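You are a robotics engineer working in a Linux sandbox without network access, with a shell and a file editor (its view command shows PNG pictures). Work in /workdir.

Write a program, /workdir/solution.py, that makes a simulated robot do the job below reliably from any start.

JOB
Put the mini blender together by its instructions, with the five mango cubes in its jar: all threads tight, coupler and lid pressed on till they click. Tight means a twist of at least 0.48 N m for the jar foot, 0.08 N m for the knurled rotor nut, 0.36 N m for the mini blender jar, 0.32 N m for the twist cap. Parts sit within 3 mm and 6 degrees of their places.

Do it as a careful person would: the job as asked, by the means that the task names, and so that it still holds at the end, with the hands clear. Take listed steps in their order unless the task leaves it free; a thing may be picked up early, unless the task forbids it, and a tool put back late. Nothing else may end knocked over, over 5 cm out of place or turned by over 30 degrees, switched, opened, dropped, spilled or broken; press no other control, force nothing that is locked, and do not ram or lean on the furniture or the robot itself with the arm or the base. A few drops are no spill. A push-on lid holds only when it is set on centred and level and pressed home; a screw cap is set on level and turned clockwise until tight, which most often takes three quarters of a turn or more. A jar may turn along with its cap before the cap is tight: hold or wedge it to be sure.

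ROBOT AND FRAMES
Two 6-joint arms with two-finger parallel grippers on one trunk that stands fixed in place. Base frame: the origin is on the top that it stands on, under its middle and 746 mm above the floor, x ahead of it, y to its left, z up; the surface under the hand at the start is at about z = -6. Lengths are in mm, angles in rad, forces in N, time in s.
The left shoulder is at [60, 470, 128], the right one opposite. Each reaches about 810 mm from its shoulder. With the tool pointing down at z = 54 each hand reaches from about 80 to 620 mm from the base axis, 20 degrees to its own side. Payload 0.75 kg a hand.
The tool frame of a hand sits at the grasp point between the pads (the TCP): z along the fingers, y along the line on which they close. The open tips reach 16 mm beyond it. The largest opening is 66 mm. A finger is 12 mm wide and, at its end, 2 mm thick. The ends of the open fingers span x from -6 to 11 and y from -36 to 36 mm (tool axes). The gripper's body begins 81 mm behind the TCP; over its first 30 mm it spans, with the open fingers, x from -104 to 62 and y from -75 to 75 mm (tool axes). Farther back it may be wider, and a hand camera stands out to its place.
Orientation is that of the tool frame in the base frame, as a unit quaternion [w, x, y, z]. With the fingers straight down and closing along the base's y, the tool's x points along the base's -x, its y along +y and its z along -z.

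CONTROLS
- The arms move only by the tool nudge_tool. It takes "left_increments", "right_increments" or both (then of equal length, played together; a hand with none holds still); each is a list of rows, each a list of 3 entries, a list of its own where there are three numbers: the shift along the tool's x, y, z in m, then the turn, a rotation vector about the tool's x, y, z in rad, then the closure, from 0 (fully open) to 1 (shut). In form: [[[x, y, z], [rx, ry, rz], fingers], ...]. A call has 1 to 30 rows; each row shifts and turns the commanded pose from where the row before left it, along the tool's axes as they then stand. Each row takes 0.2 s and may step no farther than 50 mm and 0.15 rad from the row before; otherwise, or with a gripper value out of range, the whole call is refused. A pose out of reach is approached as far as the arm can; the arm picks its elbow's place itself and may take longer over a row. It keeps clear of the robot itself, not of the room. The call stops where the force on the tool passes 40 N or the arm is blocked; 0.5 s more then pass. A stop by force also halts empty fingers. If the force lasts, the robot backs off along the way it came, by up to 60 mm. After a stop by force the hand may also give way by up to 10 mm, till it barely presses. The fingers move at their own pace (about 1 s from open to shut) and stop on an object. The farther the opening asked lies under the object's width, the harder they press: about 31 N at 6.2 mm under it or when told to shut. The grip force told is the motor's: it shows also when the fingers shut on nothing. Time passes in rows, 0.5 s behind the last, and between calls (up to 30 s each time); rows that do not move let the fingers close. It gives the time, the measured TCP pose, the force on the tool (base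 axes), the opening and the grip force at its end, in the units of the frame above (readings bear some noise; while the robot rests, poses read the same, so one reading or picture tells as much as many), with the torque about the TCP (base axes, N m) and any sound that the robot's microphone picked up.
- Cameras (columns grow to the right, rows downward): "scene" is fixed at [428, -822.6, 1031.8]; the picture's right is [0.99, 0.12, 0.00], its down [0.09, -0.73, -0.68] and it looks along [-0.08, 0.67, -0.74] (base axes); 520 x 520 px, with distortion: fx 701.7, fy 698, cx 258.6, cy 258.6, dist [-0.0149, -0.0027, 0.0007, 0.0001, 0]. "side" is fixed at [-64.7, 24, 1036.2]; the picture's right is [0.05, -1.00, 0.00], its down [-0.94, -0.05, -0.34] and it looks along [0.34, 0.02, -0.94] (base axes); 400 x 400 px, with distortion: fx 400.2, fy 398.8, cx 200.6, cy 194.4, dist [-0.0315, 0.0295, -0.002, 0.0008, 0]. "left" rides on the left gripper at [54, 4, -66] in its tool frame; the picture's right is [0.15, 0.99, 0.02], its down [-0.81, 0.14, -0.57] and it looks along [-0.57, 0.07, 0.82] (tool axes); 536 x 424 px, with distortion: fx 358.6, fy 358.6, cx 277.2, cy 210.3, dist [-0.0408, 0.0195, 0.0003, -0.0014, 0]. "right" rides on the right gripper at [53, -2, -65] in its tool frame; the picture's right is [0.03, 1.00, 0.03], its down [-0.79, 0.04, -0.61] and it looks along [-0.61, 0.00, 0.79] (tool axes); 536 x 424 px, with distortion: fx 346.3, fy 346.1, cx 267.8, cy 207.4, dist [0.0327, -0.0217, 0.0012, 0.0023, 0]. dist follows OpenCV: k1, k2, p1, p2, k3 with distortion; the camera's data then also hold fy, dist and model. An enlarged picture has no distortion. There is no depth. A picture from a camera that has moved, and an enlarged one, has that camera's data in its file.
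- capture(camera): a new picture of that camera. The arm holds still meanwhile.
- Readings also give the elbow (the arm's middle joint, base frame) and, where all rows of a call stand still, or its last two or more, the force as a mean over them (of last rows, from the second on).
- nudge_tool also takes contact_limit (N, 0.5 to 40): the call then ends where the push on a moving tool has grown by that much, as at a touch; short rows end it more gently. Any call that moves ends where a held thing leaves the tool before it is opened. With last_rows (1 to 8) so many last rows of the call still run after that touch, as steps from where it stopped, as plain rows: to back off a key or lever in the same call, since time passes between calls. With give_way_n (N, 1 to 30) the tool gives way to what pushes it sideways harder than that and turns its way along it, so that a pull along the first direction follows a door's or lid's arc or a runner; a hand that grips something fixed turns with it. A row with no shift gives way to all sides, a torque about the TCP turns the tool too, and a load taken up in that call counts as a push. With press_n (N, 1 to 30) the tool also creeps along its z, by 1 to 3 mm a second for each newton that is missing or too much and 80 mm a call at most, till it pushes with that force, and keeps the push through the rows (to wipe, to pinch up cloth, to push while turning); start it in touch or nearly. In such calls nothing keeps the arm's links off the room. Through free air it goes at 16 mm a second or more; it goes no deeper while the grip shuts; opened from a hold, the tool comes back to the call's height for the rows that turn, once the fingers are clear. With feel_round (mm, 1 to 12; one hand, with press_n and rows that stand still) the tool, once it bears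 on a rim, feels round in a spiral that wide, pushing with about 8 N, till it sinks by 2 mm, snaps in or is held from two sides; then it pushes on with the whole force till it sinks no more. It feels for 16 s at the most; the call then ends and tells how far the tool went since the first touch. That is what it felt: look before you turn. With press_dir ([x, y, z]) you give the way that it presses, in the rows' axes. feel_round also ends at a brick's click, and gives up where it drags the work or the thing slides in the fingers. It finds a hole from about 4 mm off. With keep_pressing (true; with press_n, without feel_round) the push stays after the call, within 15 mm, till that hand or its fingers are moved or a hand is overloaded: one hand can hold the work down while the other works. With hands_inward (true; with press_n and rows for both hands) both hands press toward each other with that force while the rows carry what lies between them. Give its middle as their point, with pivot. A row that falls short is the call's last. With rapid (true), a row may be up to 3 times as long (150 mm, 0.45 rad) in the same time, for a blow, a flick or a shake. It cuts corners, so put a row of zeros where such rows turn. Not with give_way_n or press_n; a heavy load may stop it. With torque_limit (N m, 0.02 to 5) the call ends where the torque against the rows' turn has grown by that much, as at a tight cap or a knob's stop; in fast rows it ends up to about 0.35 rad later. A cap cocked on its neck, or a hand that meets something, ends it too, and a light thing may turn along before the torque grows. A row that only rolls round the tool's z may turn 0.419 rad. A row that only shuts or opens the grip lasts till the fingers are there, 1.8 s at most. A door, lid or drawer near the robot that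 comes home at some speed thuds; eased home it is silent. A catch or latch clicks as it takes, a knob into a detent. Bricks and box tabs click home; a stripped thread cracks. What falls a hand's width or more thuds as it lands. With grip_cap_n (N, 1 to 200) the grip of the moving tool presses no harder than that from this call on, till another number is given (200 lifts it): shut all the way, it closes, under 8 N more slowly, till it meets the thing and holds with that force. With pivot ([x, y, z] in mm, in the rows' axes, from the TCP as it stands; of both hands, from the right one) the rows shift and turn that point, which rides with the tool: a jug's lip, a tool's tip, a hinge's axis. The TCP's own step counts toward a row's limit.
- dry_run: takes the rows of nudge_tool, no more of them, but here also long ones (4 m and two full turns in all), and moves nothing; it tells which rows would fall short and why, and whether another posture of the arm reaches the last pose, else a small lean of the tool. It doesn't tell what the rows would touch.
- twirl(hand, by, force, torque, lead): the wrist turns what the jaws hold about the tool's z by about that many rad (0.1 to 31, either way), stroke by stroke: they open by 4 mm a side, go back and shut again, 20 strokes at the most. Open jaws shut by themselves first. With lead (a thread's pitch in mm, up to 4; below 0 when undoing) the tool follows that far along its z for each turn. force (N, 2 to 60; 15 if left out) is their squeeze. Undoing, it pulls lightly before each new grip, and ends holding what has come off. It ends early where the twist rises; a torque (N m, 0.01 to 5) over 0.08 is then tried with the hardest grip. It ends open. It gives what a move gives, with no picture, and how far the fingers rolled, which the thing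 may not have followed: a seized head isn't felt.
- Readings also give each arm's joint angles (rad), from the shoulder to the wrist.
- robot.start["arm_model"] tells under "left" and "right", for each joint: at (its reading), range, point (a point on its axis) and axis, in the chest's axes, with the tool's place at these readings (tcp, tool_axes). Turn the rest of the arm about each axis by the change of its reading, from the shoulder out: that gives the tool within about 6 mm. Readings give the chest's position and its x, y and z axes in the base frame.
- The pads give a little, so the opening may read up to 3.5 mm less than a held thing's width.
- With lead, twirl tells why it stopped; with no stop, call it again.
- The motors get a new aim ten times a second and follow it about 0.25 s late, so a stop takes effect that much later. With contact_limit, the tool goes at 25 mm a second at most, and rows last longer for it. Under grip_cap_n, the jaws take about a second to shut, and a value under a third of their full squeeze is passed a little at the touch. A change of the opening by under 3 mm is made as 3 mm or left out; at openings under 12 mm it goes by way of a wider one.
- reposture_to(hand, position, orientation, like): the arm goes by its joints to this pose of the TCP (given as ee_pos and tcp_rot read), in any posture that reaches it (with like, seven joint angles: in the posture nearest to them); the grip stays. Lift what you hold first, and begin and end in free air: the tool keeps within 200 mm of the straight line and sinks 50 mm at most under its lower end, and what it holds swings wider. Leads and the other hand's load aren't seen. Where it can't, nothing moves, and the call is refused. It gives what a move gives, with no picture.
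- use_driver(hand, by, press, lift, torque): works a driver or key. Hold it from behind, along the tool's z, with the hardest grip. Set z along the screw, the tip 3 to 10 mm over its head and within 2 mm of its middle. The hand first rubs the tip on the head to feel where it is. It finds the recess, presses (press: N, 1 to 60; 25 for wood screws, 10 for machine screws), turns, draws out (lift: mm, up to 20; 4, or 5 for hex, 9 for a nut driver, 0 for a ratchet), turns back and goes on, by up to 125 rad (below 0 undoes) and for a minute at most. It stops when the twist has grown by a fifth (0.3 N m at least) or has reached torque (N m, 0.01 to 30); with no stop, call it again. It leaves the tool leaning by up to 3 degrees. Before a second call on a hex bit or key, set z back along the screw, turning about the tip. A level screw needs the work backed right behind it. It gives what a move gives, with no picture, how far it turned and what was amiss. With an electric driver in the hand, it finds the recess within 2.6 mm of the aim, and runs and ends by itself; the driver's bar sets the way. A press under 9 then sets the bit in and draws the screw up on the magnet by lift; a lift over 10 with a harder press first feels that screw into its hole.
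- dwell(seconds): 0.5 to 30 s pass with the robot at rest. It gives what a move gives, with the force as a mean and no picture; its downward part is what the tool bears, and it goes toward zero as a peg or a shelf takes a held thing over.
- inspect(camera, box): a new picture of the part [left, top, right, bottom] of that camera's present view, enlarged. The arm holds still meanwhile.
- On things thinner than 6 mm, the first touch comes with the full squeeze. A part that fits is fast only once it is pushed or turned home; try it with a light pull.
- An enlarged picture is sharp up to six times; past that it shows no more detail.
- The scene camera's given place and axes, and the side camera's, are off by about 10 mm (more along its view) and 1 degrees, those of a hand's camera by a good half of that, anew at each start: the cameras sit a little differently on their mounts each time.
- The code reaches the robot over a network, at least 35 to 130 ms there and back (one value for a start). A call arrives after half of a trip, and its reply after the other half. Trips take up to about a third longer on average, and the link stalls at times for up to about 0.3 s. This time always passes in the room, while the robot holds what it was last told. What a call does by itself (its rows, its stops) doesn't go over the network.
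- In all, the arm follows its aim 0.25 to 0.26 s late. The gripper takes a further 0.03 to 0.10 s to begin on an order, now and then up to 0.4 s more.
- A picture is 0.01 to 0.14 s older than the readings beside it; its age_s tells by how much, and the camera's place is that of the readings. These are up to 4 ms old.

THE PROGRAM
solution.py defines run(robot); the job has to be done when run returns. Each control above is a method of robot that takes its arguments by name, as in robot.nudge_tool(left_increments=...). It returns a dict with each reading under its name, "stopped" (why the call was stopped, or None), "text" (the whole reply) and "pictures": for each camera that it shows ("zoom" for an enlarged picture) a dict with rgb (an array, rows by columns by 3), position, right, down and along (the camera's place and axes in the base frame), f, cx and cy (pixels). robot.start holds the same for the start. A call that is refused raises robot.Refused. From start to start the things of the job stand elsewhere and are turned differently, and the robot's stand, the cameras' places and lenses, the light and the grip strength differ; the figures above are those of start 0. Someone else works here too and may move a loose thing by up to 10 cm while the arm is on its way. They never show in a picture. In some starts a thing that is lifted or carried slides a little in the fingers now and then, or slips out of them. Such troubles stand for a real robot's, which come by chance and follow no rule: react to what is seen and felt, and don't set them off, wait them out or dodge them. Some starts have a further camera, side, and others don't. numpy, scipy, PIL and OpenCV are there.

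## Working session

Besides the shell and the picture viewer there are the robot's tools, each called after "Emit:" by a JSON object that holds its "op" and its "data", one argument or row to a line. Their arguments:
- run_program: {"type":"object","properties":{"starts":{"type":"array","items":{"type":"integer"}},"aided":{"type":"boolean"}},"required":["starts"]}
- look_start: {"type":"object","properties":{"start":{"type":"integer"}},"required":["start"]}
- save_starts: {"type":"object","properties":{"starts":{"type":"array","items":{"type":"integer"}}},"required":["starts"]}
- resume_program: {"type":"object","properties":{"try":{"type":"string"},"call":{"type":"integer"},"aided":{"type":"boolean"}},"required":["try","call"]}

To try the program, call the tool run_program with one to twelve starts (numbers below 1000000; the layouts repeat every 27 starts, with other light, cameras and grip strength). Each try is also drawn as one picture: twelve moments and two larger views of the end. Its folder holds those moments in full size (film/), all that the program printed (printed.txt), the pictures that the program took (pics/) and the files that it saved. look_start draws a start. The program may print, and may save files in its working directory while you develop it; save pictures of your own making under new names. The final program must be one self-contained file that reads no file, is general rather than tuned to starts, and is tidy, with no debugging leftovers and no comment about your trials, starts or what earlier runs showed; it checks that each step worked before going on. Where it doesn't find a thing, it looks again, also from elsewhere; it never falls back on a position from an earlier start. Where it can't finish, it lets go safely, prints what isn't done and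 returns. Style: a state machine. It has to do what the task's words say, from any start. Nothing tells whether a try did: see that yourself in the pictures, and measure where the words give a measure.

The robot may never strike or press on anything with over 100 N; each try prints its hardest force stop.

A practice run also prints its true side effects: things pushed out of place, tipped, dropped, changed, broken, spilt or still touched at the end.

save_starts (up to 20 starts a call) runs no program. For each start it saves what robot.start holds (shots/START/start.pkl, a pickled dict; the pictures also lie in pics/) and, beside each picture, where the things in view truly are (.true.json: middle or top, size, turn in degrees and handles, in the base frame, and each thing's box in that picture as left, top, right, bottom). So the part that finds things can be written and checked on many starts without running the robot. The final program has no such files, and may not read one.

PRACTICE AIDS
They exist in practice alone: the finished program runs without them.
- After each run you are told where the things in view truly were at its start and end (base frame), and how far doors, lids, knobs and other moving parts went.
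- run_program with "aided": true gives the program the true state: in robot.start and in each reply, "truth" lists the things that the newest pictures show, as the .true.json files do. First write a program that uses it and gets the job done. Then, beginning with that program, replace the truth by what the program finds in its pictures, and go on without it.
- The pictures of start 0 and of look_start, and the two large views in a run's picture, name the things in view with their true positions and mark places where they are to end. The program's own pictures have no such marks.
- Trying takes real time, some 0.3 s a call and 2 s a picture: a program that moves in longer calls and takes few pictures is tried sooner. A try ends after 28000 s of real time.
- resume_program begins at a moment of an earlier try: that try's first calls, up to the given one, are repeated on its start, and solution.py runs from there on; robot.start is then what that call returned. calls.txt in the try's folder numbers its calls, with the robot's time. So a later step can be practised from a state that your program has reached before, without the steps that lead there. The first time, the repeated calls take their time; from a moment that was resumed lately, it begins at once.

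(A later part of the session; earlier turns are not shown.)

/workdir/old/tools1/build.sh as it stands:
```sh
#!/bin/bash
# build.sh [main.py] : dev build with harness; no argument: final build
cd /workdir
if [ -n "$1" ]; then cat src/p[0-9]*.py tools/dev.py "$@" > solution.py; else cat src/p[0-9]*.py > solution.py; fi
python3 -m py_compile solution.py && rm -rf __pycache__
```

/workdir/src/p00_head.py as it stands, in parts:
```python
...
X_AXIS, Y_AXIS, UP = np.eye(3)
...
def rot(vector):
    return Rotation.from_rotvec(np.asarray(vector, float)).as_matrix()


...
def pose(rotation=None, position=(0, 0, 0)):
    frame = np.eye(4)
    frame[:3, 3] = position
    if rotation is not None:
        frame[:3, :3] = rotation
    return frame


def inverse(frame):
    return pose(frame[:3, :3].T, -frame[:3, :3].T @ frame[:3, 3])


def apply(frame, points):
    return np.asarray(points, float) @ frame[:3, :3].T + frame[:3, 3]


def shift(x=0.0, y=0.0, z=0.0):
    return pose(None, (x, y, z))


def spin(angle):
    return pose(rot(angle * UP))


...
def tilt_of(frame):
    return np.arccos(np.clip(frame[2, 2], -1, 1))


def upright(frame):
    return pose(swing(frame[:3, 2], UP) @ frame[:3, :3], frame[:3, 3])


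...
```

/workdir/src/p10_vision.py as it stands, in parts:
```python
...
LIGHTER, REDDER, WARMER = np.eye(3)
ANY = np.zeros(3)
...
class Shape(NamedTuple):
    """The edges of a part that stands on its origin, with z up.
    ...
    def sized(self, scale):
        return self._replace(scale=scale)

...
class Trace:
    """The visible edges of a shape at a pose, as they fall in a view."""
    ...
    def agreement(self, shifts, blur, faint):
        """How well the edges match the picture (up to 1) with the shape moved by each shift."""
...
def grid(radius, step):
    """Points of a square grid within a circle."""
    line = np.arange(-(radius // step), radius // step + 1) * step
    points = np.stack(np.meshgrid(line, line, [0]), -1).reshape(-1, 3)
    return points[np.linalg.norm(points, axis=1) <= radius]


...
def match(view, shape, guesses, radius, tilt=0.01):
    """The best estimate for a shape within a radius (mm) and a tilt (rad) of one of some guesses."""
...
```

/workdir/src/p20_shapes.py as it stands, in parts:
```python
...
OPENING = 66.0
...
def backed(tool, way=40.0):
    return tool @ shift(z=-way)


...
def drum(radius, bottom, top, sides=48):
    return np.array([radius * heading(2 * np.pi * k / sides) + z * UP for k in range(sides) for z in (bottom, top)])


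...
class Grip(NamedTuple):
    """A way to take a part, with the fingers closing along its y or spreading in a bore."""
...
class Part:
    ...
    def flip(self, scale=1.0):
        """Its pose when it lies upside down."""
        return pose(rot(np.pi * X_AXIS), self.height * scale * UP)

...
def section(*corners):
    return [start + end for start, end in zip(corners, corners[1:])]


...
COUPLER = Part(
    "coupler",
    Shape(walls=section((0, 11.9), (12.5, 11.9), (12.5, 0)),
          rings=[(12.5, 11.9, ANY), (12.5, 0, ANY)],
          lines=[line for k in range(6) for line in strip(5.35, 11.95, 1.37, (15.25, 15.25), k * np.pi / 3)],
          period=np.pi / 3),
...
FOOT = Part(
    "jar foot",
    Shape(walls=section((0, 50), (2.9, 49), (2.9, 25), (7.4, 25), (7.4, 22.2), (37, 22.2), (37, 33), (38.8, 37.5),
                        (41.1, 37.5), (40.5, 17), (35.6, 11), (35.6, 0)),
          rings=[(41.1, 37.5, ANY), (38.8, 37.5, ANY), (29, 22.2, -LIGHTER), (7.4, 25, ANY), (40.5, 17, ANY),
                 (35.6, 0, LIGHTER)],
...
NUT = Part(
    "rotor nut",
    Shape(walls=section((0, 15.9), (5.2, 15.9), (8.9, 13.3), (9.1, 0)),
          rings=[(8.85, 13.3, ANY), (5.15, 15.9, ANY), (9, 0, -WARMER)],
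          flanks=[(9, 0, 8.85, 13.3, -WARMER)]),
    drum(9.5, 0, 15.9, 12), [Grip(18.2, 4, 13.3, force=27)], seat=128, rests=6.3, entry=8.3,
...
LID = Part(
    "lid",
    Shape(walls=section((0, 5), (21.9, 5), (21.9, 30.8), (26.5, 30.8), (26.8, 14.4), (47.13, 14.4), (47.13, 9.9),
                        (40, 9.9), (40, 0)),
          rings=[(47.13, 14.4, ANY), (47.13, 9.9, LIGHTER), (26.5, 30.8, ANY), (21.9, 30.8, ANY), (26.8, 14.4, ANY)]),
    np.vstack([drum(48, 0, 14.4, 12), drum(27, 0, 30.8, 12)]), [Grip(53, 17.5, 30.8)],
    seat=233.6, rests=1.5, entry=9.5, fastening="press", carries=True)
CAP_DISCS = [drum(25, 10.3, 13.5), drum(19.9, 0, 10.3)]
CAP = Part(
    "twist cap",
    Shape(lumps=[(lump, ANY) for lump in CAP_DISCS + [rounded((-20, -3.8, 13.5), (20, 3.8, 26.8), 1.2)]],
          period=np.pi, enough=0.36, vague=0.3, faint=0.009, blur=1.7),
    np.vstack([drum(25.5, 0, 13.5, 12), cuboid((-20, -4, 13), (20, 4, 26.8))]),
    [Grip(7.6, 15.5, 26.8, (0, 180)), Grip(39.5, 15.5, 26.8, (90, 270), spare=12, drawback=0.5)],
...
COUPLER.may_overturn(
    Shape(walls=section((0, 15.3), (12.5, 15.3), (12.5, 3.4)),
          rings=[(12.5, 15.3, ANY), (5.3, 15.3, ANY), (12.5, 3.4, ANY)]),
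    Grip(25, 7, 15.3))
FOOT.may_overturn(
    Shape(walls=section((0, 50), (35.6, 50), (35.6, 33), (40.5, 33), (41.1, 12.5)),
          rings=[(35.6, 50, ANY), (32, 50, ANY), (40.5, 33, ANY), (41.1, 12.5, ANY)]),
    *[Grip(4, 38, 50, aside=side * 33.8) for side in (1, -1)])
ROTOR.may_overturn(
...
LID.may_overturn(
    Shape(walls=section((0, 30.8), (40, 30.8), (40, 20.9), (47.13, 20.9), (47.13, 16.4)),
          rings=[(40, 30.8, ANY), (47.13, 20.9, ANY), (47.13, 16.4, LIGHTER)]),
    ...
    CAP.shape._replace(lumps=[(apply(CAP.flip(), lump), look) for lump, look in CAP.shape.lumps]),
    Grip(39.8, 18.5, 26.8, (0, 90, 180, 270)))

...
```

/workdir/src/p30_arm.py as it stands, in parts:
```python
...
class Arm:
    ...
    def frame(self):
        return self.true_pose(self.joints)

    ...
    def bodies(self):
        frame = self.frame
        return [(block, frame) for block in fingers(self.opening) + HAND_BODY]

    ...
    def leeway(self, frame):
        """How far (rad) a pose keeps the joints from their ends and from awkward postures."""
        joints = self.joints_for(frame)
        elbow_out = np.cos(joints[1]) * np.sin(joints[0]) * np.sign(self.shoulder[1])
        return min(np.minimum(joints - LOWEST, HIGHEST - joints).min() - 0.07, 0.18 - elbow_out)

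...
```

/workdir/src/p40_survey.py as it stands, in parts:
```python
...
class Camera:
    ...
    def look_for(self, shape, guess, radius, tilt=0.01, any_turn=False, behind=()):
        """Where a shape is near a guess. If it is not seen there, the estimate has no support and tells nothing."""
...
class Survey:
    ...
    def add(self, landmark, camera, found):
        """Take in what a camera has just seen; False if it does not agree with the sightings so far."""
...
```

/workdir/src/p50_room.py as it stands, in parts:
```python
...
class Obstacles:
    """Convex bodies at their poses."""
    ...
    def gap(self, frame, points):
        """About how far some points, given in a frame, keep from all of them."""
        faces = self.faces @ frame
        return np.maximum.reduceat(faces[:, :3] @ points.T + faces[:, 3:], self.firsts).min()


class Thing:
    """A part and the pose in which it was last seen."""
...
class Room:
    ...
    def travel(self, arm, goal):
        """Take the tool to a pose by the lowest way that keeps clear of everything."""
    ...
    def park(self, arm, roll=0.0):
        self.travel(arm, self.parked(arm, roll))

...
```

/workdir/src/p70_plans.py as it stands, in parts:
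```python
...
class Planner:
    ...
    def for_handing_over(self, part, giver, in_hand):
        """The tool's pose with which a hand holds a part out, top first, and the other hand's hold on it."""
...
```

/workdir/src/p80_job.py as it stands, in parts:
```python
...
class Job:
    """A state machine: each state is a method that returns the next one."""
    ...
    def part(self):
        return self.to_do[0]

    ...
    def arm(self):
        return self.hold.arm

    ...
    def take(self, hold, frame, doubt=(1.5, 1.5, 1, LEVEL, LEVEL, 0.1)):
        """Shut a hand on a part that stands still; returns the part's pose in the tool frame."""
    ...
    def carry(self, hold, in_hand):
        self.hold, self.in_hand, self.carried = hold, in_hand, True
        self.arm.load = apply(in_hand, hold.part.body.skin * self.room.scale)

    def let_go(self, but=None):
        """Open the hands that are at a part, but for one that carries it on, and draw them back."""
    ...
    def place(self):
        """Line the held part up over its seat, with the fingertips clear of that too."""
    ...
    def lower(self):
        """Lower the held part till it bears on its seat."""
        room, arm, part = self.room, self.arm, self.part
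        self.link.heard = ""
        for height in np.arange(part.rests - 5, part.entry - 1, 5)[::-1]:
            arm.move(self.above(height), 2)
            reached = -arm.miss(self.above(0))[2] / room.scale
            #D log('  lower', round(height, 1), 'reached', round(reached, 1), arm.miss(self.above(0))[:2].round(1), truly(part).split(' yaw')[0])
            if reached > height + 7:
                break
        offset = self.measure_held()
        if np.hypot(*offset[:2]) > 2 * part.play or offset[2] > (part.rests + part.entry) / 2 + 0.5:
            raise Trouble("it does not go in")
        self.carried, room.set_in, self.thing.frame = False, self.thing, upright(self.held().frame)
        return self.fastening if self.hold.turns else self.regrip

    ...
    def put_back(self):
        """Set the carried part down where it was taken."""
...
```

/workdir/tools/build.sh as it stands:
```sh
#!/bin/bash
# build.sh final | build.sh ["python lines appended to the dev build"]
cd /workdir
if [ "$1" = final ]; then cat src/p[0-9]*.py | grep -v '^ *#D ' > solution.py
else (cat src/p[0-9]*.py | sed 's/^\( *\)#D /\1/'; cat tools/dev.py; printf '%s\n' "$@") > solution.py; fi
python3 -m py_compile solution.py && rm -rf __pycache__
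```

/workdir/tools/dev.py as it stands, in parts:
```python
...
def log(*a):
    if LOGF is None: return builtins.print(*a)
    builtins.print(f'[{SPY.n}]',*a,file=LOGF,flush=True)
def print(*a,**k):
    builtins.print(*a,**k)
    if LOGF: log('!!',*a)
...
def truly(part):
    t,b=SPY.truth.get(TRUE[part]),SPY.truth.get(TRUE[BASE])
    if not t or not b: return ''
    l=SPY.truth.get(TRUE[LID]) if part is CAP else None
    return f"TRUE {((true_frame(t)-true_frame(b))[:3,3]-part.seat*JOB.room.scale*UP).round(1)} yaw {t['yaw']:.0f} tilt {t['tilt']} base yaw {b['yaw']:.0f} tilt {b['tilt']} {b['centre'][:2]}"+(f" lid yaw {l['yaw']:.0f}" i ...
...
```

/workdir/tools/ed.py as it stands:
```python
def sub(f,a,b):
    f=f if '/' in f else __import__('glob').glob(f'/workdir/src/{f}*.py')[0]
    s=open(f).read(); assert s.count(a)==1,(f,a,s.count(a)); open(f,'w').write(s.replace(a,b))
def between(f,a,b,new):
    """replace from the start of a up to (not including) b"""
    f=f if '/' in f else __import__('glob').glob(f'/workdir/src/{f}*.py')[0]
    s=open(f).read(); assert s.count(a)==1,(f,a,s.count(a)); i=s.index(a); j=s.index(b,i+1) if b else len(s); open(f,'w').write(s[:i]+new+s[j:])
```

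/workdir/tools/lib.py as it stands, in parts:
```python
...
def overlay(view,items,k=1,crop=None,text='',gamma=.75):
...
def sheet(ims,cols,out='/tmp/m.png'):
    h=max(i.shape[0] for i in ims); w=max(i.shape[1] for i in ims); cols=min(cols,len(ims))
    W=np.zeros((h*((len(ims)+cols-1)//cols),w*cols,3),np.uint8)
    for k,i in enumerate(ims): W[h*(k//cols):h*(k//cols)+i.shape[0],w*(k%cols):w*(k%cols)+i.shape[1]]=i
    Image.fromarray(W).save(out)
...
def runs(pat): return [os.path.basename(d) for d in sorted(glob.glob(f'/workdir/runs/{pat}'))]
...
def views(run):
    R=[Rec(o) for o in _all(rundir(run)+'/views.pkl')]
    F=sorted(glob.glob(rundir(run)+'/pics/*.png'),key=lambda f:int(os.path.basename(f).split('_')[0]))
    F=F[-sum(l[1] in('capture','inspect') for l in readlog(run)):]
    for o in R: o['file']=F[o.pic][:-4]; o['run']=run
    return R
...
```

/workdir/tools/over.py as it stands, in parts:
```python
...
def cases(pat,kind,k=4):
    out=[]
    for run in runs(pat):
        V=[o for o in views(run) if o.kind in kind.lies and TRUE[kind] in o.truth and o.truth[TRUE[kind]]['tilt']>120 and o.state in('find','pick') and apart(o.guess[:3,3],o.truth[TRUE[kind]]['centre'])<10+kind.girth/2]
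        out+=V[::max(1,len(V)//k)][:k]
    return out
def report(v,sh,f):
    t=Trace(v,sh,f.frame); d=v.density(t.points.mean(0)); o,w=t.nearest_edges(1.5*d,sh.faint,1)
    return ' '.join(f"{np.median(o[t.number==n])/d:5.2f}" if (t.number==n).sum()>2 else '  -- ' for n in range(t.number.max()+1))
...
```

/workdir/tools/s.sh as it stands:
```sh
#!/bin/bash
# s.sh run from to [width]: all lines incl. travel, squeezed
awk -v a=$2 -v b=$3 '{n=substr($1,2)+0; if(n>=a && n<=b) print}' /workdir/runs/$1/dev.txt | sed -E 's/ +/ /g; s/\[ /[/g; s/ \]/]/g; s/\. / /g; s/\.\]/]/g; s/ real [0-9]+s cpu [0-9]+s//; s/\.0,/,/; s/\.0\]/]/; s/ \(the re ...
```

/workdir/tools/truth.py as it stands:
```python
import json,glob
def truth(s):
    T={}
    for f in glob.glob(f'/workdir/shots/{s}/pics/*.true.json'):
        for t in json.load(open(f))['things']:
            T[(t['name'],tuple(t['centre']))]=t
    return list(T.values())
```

View /tmp/m.png

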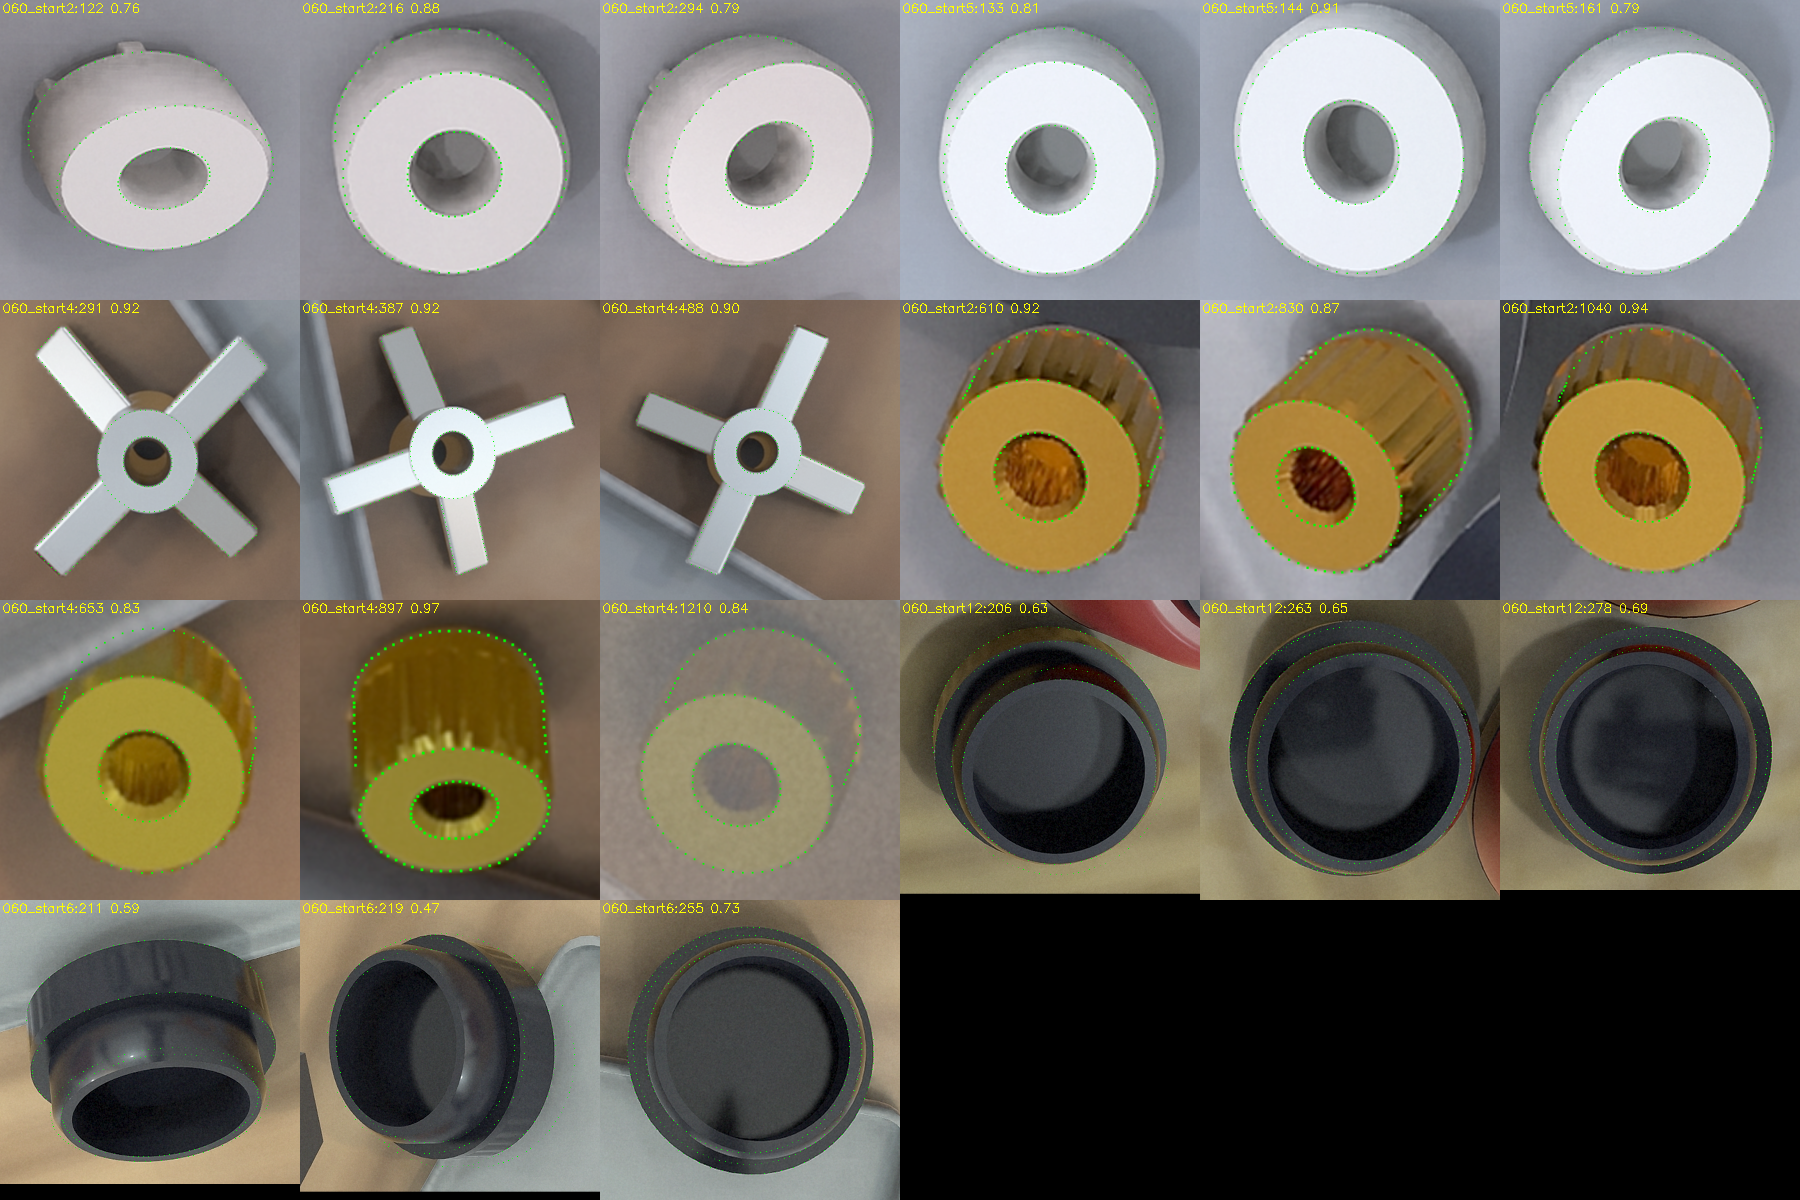

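```bash
cd /workdir && cat > /tmp/t4.py <<'E'
__name__='x'
exec(open('/workdir/tools/over.py').read())
from scipy.optimize import minimize
def tune(kind,make,grid_):
    C=[(o,o.view) for o in cases('060*',kind,3)]
    for p in grid_:
        R=[]
        for o,v in C:
            sh=make(*p).sized(o.scale)
            R.append(match(v,sh,[upright(o.guess)@pose(rot(w)) for w in grid(.3,.21)],12,.3))
        builtins.print(p,np.round([r.support for r in R],2),np.round([r.place[2] for r in R]),np.round([np.degrees(tilt_of(r.frame)) for r in R]))
        for k in (0,3): builtins.print('     ',report(C[k][1],make(*p).sized(C[k][0].scale),R[k]))
tune(COUPLER,lambda a:Shape(walls=section((0,15.3),(a,15.3),(12.5,12),(12.5,3.4)),rings=[(a,15.3,ANY),(a*.422,15.3,ANY),(12.5,3.4,ANY)]),[(11.3,),(11.6,),(11.9,)])
tune(FOOT,lambda a,b:Shape(walls=section((0,50),(a,50),(35.6,42),(35.6,33),(40.5,33),(41.1,12.5)),rings=[(a,50,ANY),(b,50,ANY),(40.5,33,ANY),(41.1,12.5,ANY)]),[(a,a*.885) for a in (31.5,32,32.5,33,33.5)])
E
python3 /tmp/t4.py
```

```text
(11.3,) [0.98 0.97 0.97 0.96 0.93 0.98] [5. 9. 7. 8. 8. 7.] [2. 3. 3. 2. 2. 2.]
       0.02  0.10 -0.04
       0.01  0.04 -0.03
(11.6,) [0.98 0.98 0.98 0.97 0.94 0.98] [2. 3. 2. 1. 1. 1.] [0. 1. 1. 0. 0. 0.]
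      -0.01  0.08 -0.02
       0.00  0.04 -0.00
(11.9,) [0.97 0.98 0.97 0.95 0.95 0.98] [-1. -2. -2. -5. -6. -4.] [1. 1. 2. 2. 2. 2.]
      -0.05  0.04  0.03
       0.01  0.03  0.02
(31.5, 27.8775) [0.78 0.81 0.81 0.75 0.73 0.74] [5. 3. 6. 4. 2. 5.] [17. 17. 13. 16. 16. 14.]
       0.08  0.07 -0.32 -0.10
       0.02  0.03  0.41 -0.24
(32, 28.32) [0.81 0.85 0.82 0.77 0.76 0.76] [ 1.  0.  2.  1. -1.  1.] [16. 17. 13. 16. 14. 15.]
       0.04  0.03 -0.22 -0.13
      -0.02 -0.03  0.68  0.17
(32.5, 28.7625) [0.85 0.92 0.99 0.74 0.74 0.92] [-2. -2. -2. -3. -3. -3.] [15. 15. 15. 14. 15. 17.]
       0.02 -0.00  0.16 -0.07
      -0.04  0.03  0.04 -0.10
(33, 29.205000000000002) [0.82 0.88 0.82 0.73 0.76 0.8 ] [-5. -4. -6. -4. -4. -3.] [14. 14. 15. 15. 15. 15.]
      -0.04 -0.06  0.48  0.04
      -0.05  0.02  0.10 -0.07
(33.5, 29.6475) [0.75 0.82 0.77 0.69 0.78 0.79] [-3. -8. -3. -5. -6. -3.] [17. 16. 13. 15. 15. 13.]
      -0.06  0.08  0.02 -0.01
      -0.06 -0.00  0.17 -0.06
```

```bash
cd /workdir && python3 - <<'E'
exec(open('/workdir/tools/ed.py').read())
sub('p20','''section((0, 15.3), (12.5, 15.3), (12.5, 3.4)),
          rings=[(12.5, 15.3, ANY), (5.3, 15.3, ANY),''','''section((0, 15.3), (11.6, 15.3), (12.5, 12), (12.5, 3.4)),
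          rings=[(11.6, 15.3, ANY), (4.95, 15.3, ANY),''')
sub('p20','''section((0, 50), (35.6, 50), (35.6, 33), (40.5, 33), (41.1, 12.5)),
          rings=[(35.6, 50, ANY), (32, 50, ANY),''','''section((0, 50), (32.5, 50), (35.6, 42), (35.6, 33), (40.5, 33), (41.1, 12.5)),
          rings=[(32.5, 50, ANY), (28.8, 50, ANY),''')
sub('p20','Grip(4, 38, 50, aside=side * 33.8)','Grip(6.8, 37, 50, aside=side * 32.2)')
sub('p20','Grip(25, 7, 15.3)','Grip(25, 6, 15.3)')
E
cat > exp/over.py <<'E'
_pick=Job.pick; FLIPPED=set()
def pick(self):
    nxt=_pick(self); part,room=self.part,self.room
    if part in FLIPPED or len(part.lies)<2: return nxt
    FLIPPED.add(part); over=part.lies[1]; over.seat=200
    giver,in_hand=self.arm,self.in_hand@part.flip(room.scale)
    tool,hold=self.planner.for_handing_over(over,giver,in_hand)
    room.park(hold.arm); room.travel(giver,tool)
    if PEEK:
        f=giver.frame@in_hand; hold.arm.jaws=OPENING
        for way,a in ((110,0),(100,-.3),(60,0)):
            room.travel(hold.arm,backed(f@pose(rot(a*Y_AXIS))@shift(z=over.height)@pose(hold.tool[:3,:3]),way))
            room.cameras[hold.arm].look_for(over.shape.sized(room.scale),f,14,.1)
        self.put_back(); return self.go_on
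    self.carry(hold,self.take(hold,giver.frame@in_hand,(6,6,6,.06,.06,.06)))
    self.let_go(but=hold); room.park(giver)
    f=shift(*room.base.place+[-135,0,0])
    f=max((f@spin(k*.3) for k in range(21)),key=lambda f:hold.arm.leeway(f@inverse(self.in_hand))+min(Obstacles(room.bodies()).gap(f@inverse(self.in_hand),self.planner.body),20)/20)
    self.thing=Thing(over,f); self.put_back(); room.loose.remove(self.thing); room.park(hold.arm)
    log('FLIPPED',truly(part))
    return self.find
Job.pick=pick
_screw=Job.screw
def screw(self):
    if self.part is NUT:
        self.let_go(); return self.go_on
    return _screw(self)
Job.screw=screw
_go_on=Job.go_on
def go_on(self):
    global PEEK
    r=_go_on(self); PEEK=bool(self.to_do) and self.part in PEEKS; return r
Job.go_on=go_on
PEEK=False; PEEKS=[]
E
tools/build.sh "$(cat exp/over.py)" "PEEKS=[LID,CAP]" "SKIP=[RING]+[CUBE]*5"
```

```text
(no output)
```

Emit:
{"op": "run_program", "data": {
  "starts": [2,4],
  "aided": true
}}

```text
start 2: the program ran to its end; ended at 1703 s after 903 calls; force stops 0; side effects: none; picture: runs/061_start2/film.png
truly, at the start (base frame, mm): mini blender base middle [383.0, 36.0, 46.0], turned -122.0 degrees; four-winged rotor middle [336.0, 348.0, 10.0], turned 140.0 degrees; sealing ring middle [473.0, 309.0, 28.0], turned 89.0 degrees; mango cube middle [204.0, -379.0, 21.0], turned 5.0 degrees; mango cube middle [327.0, 252.0, 13.0], turned 51.0 degrees; mango cube middle [244.0, -374.0, 21.0], turned -95.0 degrees; mango cube middle [251.0, -333.0, 21.0], turned 21.0 degrees; mango cube middle [308.0, -319.0, 21.0], turned 49.0 degrees; drive coupler middle [302.0, 216.0, 10.0], turned -88.0 degrees; jar foot middle [444.0, 194.0, 27.0], turned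 -132.0 degrees; knurled rotor nut middle [211.0, -341.0, 18.0], turned -56.0 degrees; mini blender jar middle [357.0, -191.0, 66.0], turned -40.0 degrees; mini blender lid middle [212.0, -224.0, 18.0], turned -12.0 degrees; twist cap middle [406.0, -323.0, 16.0], turned -115.0 degrees; blender jar tray middle [290.0, -271.0, 6.0], turned -75.0 degrees; small fruit board middle [260.0, -344.0, 7.0], turned 105.0 degrees
truly, at the end (base frame, mm): mini blender base middle [377.0, 33.0, 46.0], turned -126.0 degrees; four-winged rotor middle [377.0, 33.0, 116.0], turned -90.0 degrees; sealing ring middle [473.0, 309.0, 28.0], turned 89.0 degrees; mango cube middle [204.0, -379.0, 21.0], turned 5.0 degrees; mango cube middle [327.0, 252.0, 13.0], turned 51.0 degrees; mango cube middle [244.0, -374.0, 21.0], turned -95.0 degrees; mango cube middle [251.0, -333.0, 21.0], turned 21.0 degrees; mango cube middle [308.0, -319.0, 21.0], turned 49.0 degrees; drive coupler middle [377.0, 33.0, 89.0], turned 91.0 degrees; jar foot middle [377.0, 33.0, 106.0], turned 63.0 degrees; knurled rotor nut middle [377.0, 33.0, 137.0], turned 120.0 degrees; mini blender jar middle [365.0, 47.0, 173.0], turned 130.0 degrees; mini blender lid middle [218.0, -223.0, 18.0], turned -12.0 degrees; twist cap middle [405.0, -324.0, 16.0], turned -116.0 degrees; small fruit board middle [260.0, -344.0, 7.0], turned 105.0 degrees; blender jar tray middle [290.0, -271.0, 6.0], turned -75.0 degrees
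coupler, lower: it does not go in
rotor, lower: it does not go in
The blender is together.

start 4: the program ran to its end; ended at 1722 s after 872 calls; force stops 0; side effects: none; picture: runs/061_start4/film.png
truly, at the start (base frame, mm): mini blender base middle [367.0, 54.0, 45.0], turned 142.0 degrees; four-winged rotor middle [276.0, 364.0, 9.0], turned 63.0 degrees; sealing ring middle [425.0, 350.0, 27.0], turned 87.0 degrees; mango cube middle [178.0, -322.0, 20.0], turned 114.0 degrees; mango cube middle [190.0, -271.0, 20.0], turned -19.0 degrees; mango cube middle [291.0, 307.0, 12.0], turned 146.0 degrees; mango cube middle [256.0, -261.0, 20.0], turned -109.0 degrees; mango cube middle [111.0, -240.0, 8.0], turned -8.0 degrees; drive coupler middle [260.0, 248.0, 9.0], turned 179.0 degrees; jar foot middle [414.0, 219.0, 26.0], turned 54.0 degrees; knurled rotor nut middle [256.0, -327.0, 18.0], turned 129.0 degrees; mini blender jar middle [381.0, -181.0, 66.0], turned -38.0 degrees; mini blender lid middle [244.0, -162.0, 17.0], turned -122.0 degrees; twist cap middle [367.0, -327.0, 15.0], turned -75.0 degrees; mini blender leaflet middle [586.0, 0.0, 140.0], turned -95.0 degrees; blender jar tray middle [300.0, -233.0, 5.0], turned -93.0 degrees
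truly, at the end (base frame, mm): mini blender base middle [356.0, 52.0, 45.0], turned 131.0 degrees; four-winged rotor middle [356.0, 53.0, 116.0], turned 79.0 degrees; sealing ring middle [425.0, 350.0, 27.0], turned 87.0 degrees; mango cube middle [178.0, -322.0, 20.0], turned 114.0 degrees; mango cube middle [190.0, -271.0, 20.0], turned -19.0 degrees; mango cube middle [291.0, 307.0, 12.0], turned 146.0 degrees; mango cube middle [256.0, -261.0, 20.0], turned -109.0 degrees; mango cube middle [111.0, -240.0, 8.0], turned -8.0 degrees; drive coupler middle [356.0, 52.0, 89.0], turned 138.0 degrees; jar foot middle [356.0, 52.0, 106.0], turned 159.0 degrees; knurled rotor nut middle [356.0, 52.0, 137.0], turned 61.0 degrees; mini blender jar middle [346.0, 68.0, 173.0], turned 121.0 degrees; mini blender lid middle [244.0, -165.0, 17.0], turned -122.0 degrees; twist cap middle [367.0, -328.0, 15.0], turned -75.0 degrees; blender parts tray middle [345.0, 300.0, 11.0], turned -97.0 degrees; small fruit board middle [248.0, -296.0, 6.0], turned 87.0 degrees
coupler, place: the arm does not reach its seat this way
rotor nut, lower: it does not go in
The blender is together.
```

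```bash
cd /workdir && for r in 061_start2 061_start4; do grep -h "hint.*OVER\|hand over\|FLIPPED" runs/$r/dev.txt | cut -c1-110 | head -0;  for n in $(grep '!!' runs/$r/dev.txt | grep -v together | sed -E 's/\[([0-9]+)\].*/\1/'); do tools/s.sh $r $((n-32)) $n 235 | grep -v "face\|travel\|==" | tail -8; echo; done; done; cat > /tmp/t2.py <<'E'
exec(open('/workdir/tools/lib.py').read())
ims=[]
for o in views('061_start2'):
    if o.kind in (LID.lies[1],CAP.lies[1]):
        ims.append(overlay(o.view,[(o.sh,o.found.frame)],1,None,f"{o.n} {o.found.support:.2f}"))
sheet(ims,3)
E
python3 /tmp/t2.py
```

```text
[181] slid? [[0.7, 0.74], [0.67, 0.72], [0.6, 0.77]] [array([5.57, -1.41, -0.57, 0 , 0.01, -0.01]), array([-2.49, -0.02, 1.99, 0.01, -0.07, 0.01])]
[187] measure coupler rel [-0.1 -0.6 11.2] tilt [0 0.3] | moved [0.1 -0.5 -0.2] own [-0.2 0.8 -0.7](0.80) [0.1 -0.1 0](0.93) other [2 -8.5 -1.5](0.71) [1.4 0.5 1.1](0.98) TRUE [-1 0 11.1] yaw 85 tilt 1 base yaw -122 tilt 0 [383, 36]
[189] slid? [[0.66, 0.81], [0.59, 0.4], [0.63, 0.78]] [array([6.62, 0.51, 14.62, 0.01, -0.33, -0.08]), array([-1.56, -0.07, 2.32, -0 , -0.04, 0.02])]
[190] lower 1.2 reached 7.6 [-0.6 -0.5] TRUE [0 1 7.1]
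[191] lower -3.8 reached 7.4 [-0.9 -1.2] TRUE [0 1 7.1]
[195] measure coupler rel [0.6 1.8 6.8] tilt [0.8 -0.9] | moved [-0.4 0.6 -0.5] own [-0.3 1.8 -1.5](0.73) [-0.1 -0.1 0.2](0.92) other [1.8 -11.2 -2.2](0.73) [1.5 0.3 1.1](0.95) TRUE [0 1 6.6] yaw 84 tilt 0 base yaw -122 tilt 0 [383, 36
[197] slid? [[0.66, 0.79], [0.78, 0.75], [0.63, 0.74]] [array([6.08, -1.07, -0.01, -0.01, 0.05, 0.03]), array([-1.43, 0.27, 3 , 0.01, -0.02, 0.03])]
[197] !! coupler, lower: it does not go in

[504] measure rotor rel [-0.8 0.7 25.9] tilt [-0.9 -0] | moved [-0.6 0.5 0.3] own [-0.2 0.1 0.1](0.81) [-0.1 -0 -0.2](0.91) other [1.1 -1 0.8](0.81) [1.2 -0.5 0.9](0.84) TRUE [-1 1 25.7] yaw -86 tilt 0 base yaw -121 tilt 0 [381, 34]
[518] measure rotor rel [0.8 -0.2 26.8] tilt [-0.3 0.2] | moved [0.6 -0.1 -0.5] own [0.4 -0.2 -1.2](0.79) [-0.1 -0 -0.1](0.93) other [1.3 -0.5 1.4](0.83) [1.3 -0.6 1.2](0.84) TRUE [1 0 26.7] yaw -85 tilt 1 base yaw -121 tilt 0 [381, 34
[528] measure rotor rel [-0.4 0.4 27] tilt [0.4 -1.1] | moved [-0.3 0.3 0.7] own [-0.2 0.2 0.4](0.78) [-0.1 -0 -0.3](0.92) other [1.2 -1.6 0.5](0.86) [1.2 -0.5 0.8](0.84) TRUE [0 0 26.2] yaw -85 tilt 1 base yaw -121 tilt 0 [381, 34]
[529] lower 20.0 reached 29.4 [-0.6 -0.4] TRUE [1 0 28.2]
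[533] measure rotor rel [1.2 -0.2 28.2] tilt [-1.4 -0.2] | moved [0.3 -0.7 -0.8] own [0.3 -0.3 -1.3](0.78) [-0.1 -0 -0.1](0.88) other [1.5 -1.7 1.1](0.82) [1.3 -0.5 1.1](0.84) TRUE [1 0 28.2] yaw -84 tilt 0 base yaw -121 tilt 0 [381, 3
[533] !! rotor, lower: it does not go in

[135] gripped 21.4 24.6 [0.4 -0.3 -0.5] [0.7 -0.4 -0.4]
[136] plan hand over 0.3 0.27 12.228415876554878
[141] take coupler at [270.7 5.9 551.7] off [-3.3 9.9 13.9] 0.59
[150] gripped 22.4 24.6 [-1.4 0.4 -0.4] [-1.7 -0.7 0.1]
[158] seat at [364.7 54.9 -1] off [-2.3 0.9 1.2] 0.94
[164] measure coupler rel [4.2 4.4 26] tilt [-1.3 -2.8] | moved [-0.4 0.8 -1.2] own [-0.6 1.4 -0.7](0.69) [0 -0 0](0.92) other [5.1 -13 -3.2](0.70) [1.5 0.2 0.1](0.93) TRUE [4 1 24.4] yaw 165 tilt 2 base yaw 142 tilt 0 [367, 54]
[166] slid? [[0.67, 0.6], [0.62, 0.38], [0.54, 0.62]] [array([27.35, -0.69, 3.28, 0.02, -0.27, -0.01]), array([-0.84, 0.74, 5.69, 0.02, -0.09, 0.02])]
[166] !! coupler, place: the arm does not reach its seat this way

[588] gripped 17.0 17.9 [0.5 -0.4 0.3] [0.1 -0.7 -1.2]
[595] seat at [364.6 52.2 -1.3] off [-1.4 -0.8 0.9] 0.76
[601] measure rotor nut rel [3.2 -0.4 30.6] tilt [-0 -0.7] | moved [-0.2 -0.2 0.5] own [-0.4 1.4 -1](0.82) [-0.1 0.1 -0.2](0.85) other [2.7 -7.9 -0.3](0.83) [2 -1 1.1](0.76) TRUE [4 0 31.1] yaw 77 tilt 0 base yaw 142 tilt 0 [366, 53]
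[610] measure rotor nut rel [0.1 0.1 11.9] tilt [-0.6 0.4] | moved [0.1 -0 0.1] own [-0.2 1.8 -1.3](0.86) [-0.1 0 -0.1](0.84) other [2.7 -7.8 -0.8](0.82) [1.9 -0.7 1.1](0.76) TRUE [0 0 12.1] yaw 77 tilt 1 base yaw 142 tilt 0 [366, 53]
[611] lower 6.3 reached 14.7 [0.2 -0.5] TRUE [0 0 14.1]
[615] measure rotor nut rel [-0.3 0.2 14.4] tilt [-0.8 -0.4] | moved [-0.2 -0.1 0.1] own [-0.4 1.7 -1.1](0.87) [-0.1 0.1 -0.1](0.86) other [2.6 -7.6 -0.8](0.80) [2.1 -0.9 0.9](0.76) TRUE [0 0 14.1] yaw 77 tilt 0 base yaw 142 tilt 0 [36
[615] !! rotor nut, lower: it does not go in
```

View /tmp/m.png

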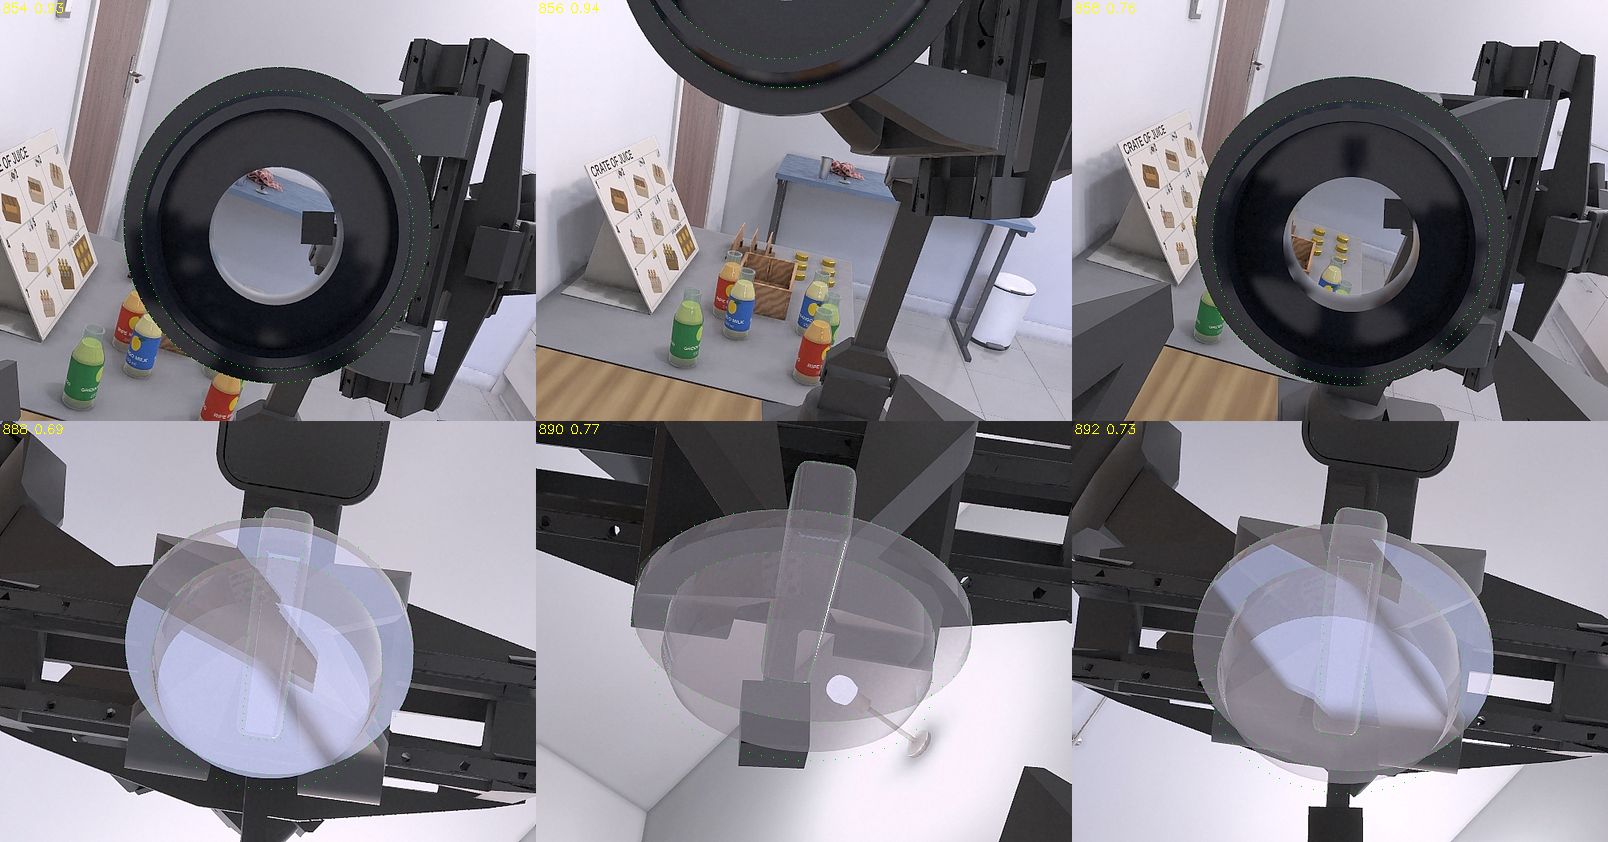

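```bash
cd /workdir && cat > /tmp/t4.py <<'E'
__name__='x'
exec(open('/workdir/tools/over.py').read())
V=[o for r in runs('061*') for o in views(r)]
L=[(o,o.view) for o in V if o.kind is LID.lies[1]]
for o,v in L:
    row=[]
    for z,rs in ((30.8,np.arange(33,41,.25)),(25.8,np.arange(20,24,.25)),(20.9,np.arange(20,24,.25)),(20.9,np.arange(38,43,.25))):
        s=[Trace(v,Shape(rings=[(r,z,ANY)],scale=o.scale),o.found.frame).agreement(np.zeros((1,3)),1,.01)[0] for r in rs]
        pk=[k for k in range(1,len(s)-1) if s[k]>=max(s[k-1],s[k+1]) and s[k]>.3]
        row.append(' '.join(f'{rs[k]}:{s[k]:.2f}' for k in pk))
    builtins.print(round(o.found.support,2),' | '.join(row))
C=[(o,o.view) for o in V if o.kind is CAP.lies[1]]
U=[o for r in runs('059*') for o in views(r) if o.kind is CAP and o.found.support>.4][::4]
U=[(o,o.view) for o in U]
for r0,z1 in ((19.9,.1),(18.5,2),(18,3),(17,3),(17,5),(18,5)):
    plug=np.vstack([drum(r0,0,0),drum(r0+.72*(19.9-r0),.3*z1,.3*z1),drum(19.9,z1,10.3)])
    lumps=[CAP.shape.lumps[0],(plug,ANY),CAP.shape.lumps[2]]
    a=[match(v,CAP.shape._replace(lumps=[(apply(CAP.flip(),l),k) for l,k in lumps],scale=o.scale),[o.found.frame],2,.05).support for o,v in C]
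    b=[match(v,CAP.shape._replace(lumps=lumps,scale=o.scale),[o.found.frame],2,.02).support for o,v in U]
    builtins.print(r0,z1,np.round(a,2),len(b),np.mean(b).round(3),np.percentile(b,10).round(3))
E
python3 /tmp/t4.py
```

```text
0.93 33.5:0.77 35.75:0.94 39.0:0.69 39.75:0.85 | 20.5:0.95 | 21.0:0.96 | 40.0:0.39 41.5:0.68Traceback (most recent call last):
  File "/tmp/t4.py", line 8, in <module>
    s=[Trace(v,Shape(rings=[(r,z,ANY)],scale=o.scale),o.found.frame).agreement(np.zeros((1,3)),1,.01)[0] for r in rs]
       ~~~~~~~~~~~~~~~~~~~~~~~~~~~~~~~~~~~~~~~~~~~~~~~~~~~~~~~~~~~~~~~~~~~~~~~^^^^^^^^^^^^^^^^^^^^^^^
  File "/workdir/src/p10_vision.py", line 243, in agreement
    out, side = (self.contrast(np.log(ratio) @ OPPONENT) / 2 for ratio in ratios)
    ^^^^^^^^^
  File "/workdir/src/p10_vision.py", line 243, in <genexpr>
    out, side = (self.contrast(np.log(ratio) @ OPPONENT) / 2 for ratio in ratios)
                                                                          ^^^^^^
  File "/workdir/src/p10_vision.py", line 242, in <genexpr>
    ratios = (self.view.sample(pixels + way, blur) / self.view.sample(pixels - way, blur) for way in (across, along))
              ~~~~~~~~~~~~~~~~^^^^^^^^^^^^^^^^^^^^
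  File "/workdir/src/p10_vision.py", line 66, in sample
    return cv2.remap(self._blurred[step], np.clip(pixels, -9, 9999).astype(np.float32), None,
           ~~~~~~~~~^^^^^^^^^^^^^^^^^^^^^^^^^^^^^^^^^^^^^^^^^^^^^^^^^^^^^^^^^^^^^^^^^^^^^^^^^
                     cv2.INTER_LINEAR, borderMode=cv2.BORDER_REPLICATE)
                     ^^^^^^^^^^^^^^^^^^^^^^^^^^^^^^^^^^^^^^^^^^^^^^^^^^
cv2.error: OpenCV(4.12.0) /io/opencv/modules/imgproc/src/imgwarp.cpp:1703: error: (-215:Assertion failed) !_map1.empty() in function 'remap'
```

```bash
cd /workdir && sed -i 's/^for o,v in L:/for o,v in [L[k] for k in (0,2,3,5)]:/' /tmp/t4.py && python3 /tmp/t4.py
```

```text
0.93 33.5:0.77 35.75:0.94 39.0:0.69 39.75:0.85 | 20.5:0.95 | 21.0:0.96 | 40.0:0.39 41.5:0.68
0.76 33.5:0.46 34.0:0.49 36.0:0.64 38.5:0.31 40.0:0.66 | 20.25:0.92 | 20.75:0.74 | 39.5:0.45 40.75:0.66
0.73 35.75:0.96 38.75:0.73 39.75:0.52 | 20.25:0.31 21.25:0.48 | 21.0:0.96 | 38.25:0.49 39.75:0.70 41.0:0.62
0.79 35.5:0.95 38.75:0.75 39.75:0.70 | 21.75:0.38 | 21.0:0.93 | 39.25:0.45 40.75:0.58 41.5:0.56
19.9 0.1 [0.68 0.77 0.73 0.65 0.69 0.66] 38 0.755 0.636
18.5 2 [0.7  0.76 0.7  0.66 0.7  0.67] 38 0.749 0.641
18 3 [0.72 0.83 0.71 0.69 0.73 0.67] 38 0.765 0.646
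17 3 [0.73 0.85 0.8  0.7  0.75 0.65] 38 0.773 0.639
17 5 [0.81 0.9  0.81 0.69 0.79 0.73] 38 0.787 0.688
18 5 [0.77 0.87 0.81 0.7  0.77 0.73] 38 0.781 0.67
```

```bash
cd /workdir && python3 - <<'E'
exec(open('/workdir/tools/ed.py').read())
sub('p20','''CAP_DISCS = [drum(25, 10.3, 13.5), drum(19.9, 0, 10.3)]''','''CAP_DISCS = [drum(25, 10.3, 13.5), np.vstack([drum(r, z, 10.3) for r, z in ((17, 0), (19.1, 1.5), (19.9, 5))])]''')
between('p20','''    Shape(walls=section((0, 30.8), (40, 30.8)''','''CAP.may''','''    Shape(walls=section((35.75, 20.9), (35.75, 30.8), (38.8, 30.8), (41, 20.9), (47.13, 20.9), (47.13, 16.4)),
          rings=[(35.75, 30.8, ANY), (38.8, 30.8, ANY), (21, 20.9, -LIGHTER), (47.13, 20.9, ANY),
                 (47.13, 16.4, LIGHTER)]),
    *[Grip(5, 23, 30.8, aside=side * 38.3) for side in (1, -1)])
''')
sub('p20','Grip(39.8, 18.5, 26.8,','Grip(39.8, 18, 24,')
sub('p80','''            if reached > height + 7:''','''            if height + 7 < reached < part.entry + 3:''')
E
tools/build.sh "$(cat exp/over.py)" "SKIP=[RING]+[CUBE]*5"
```

```text
(no output)
```

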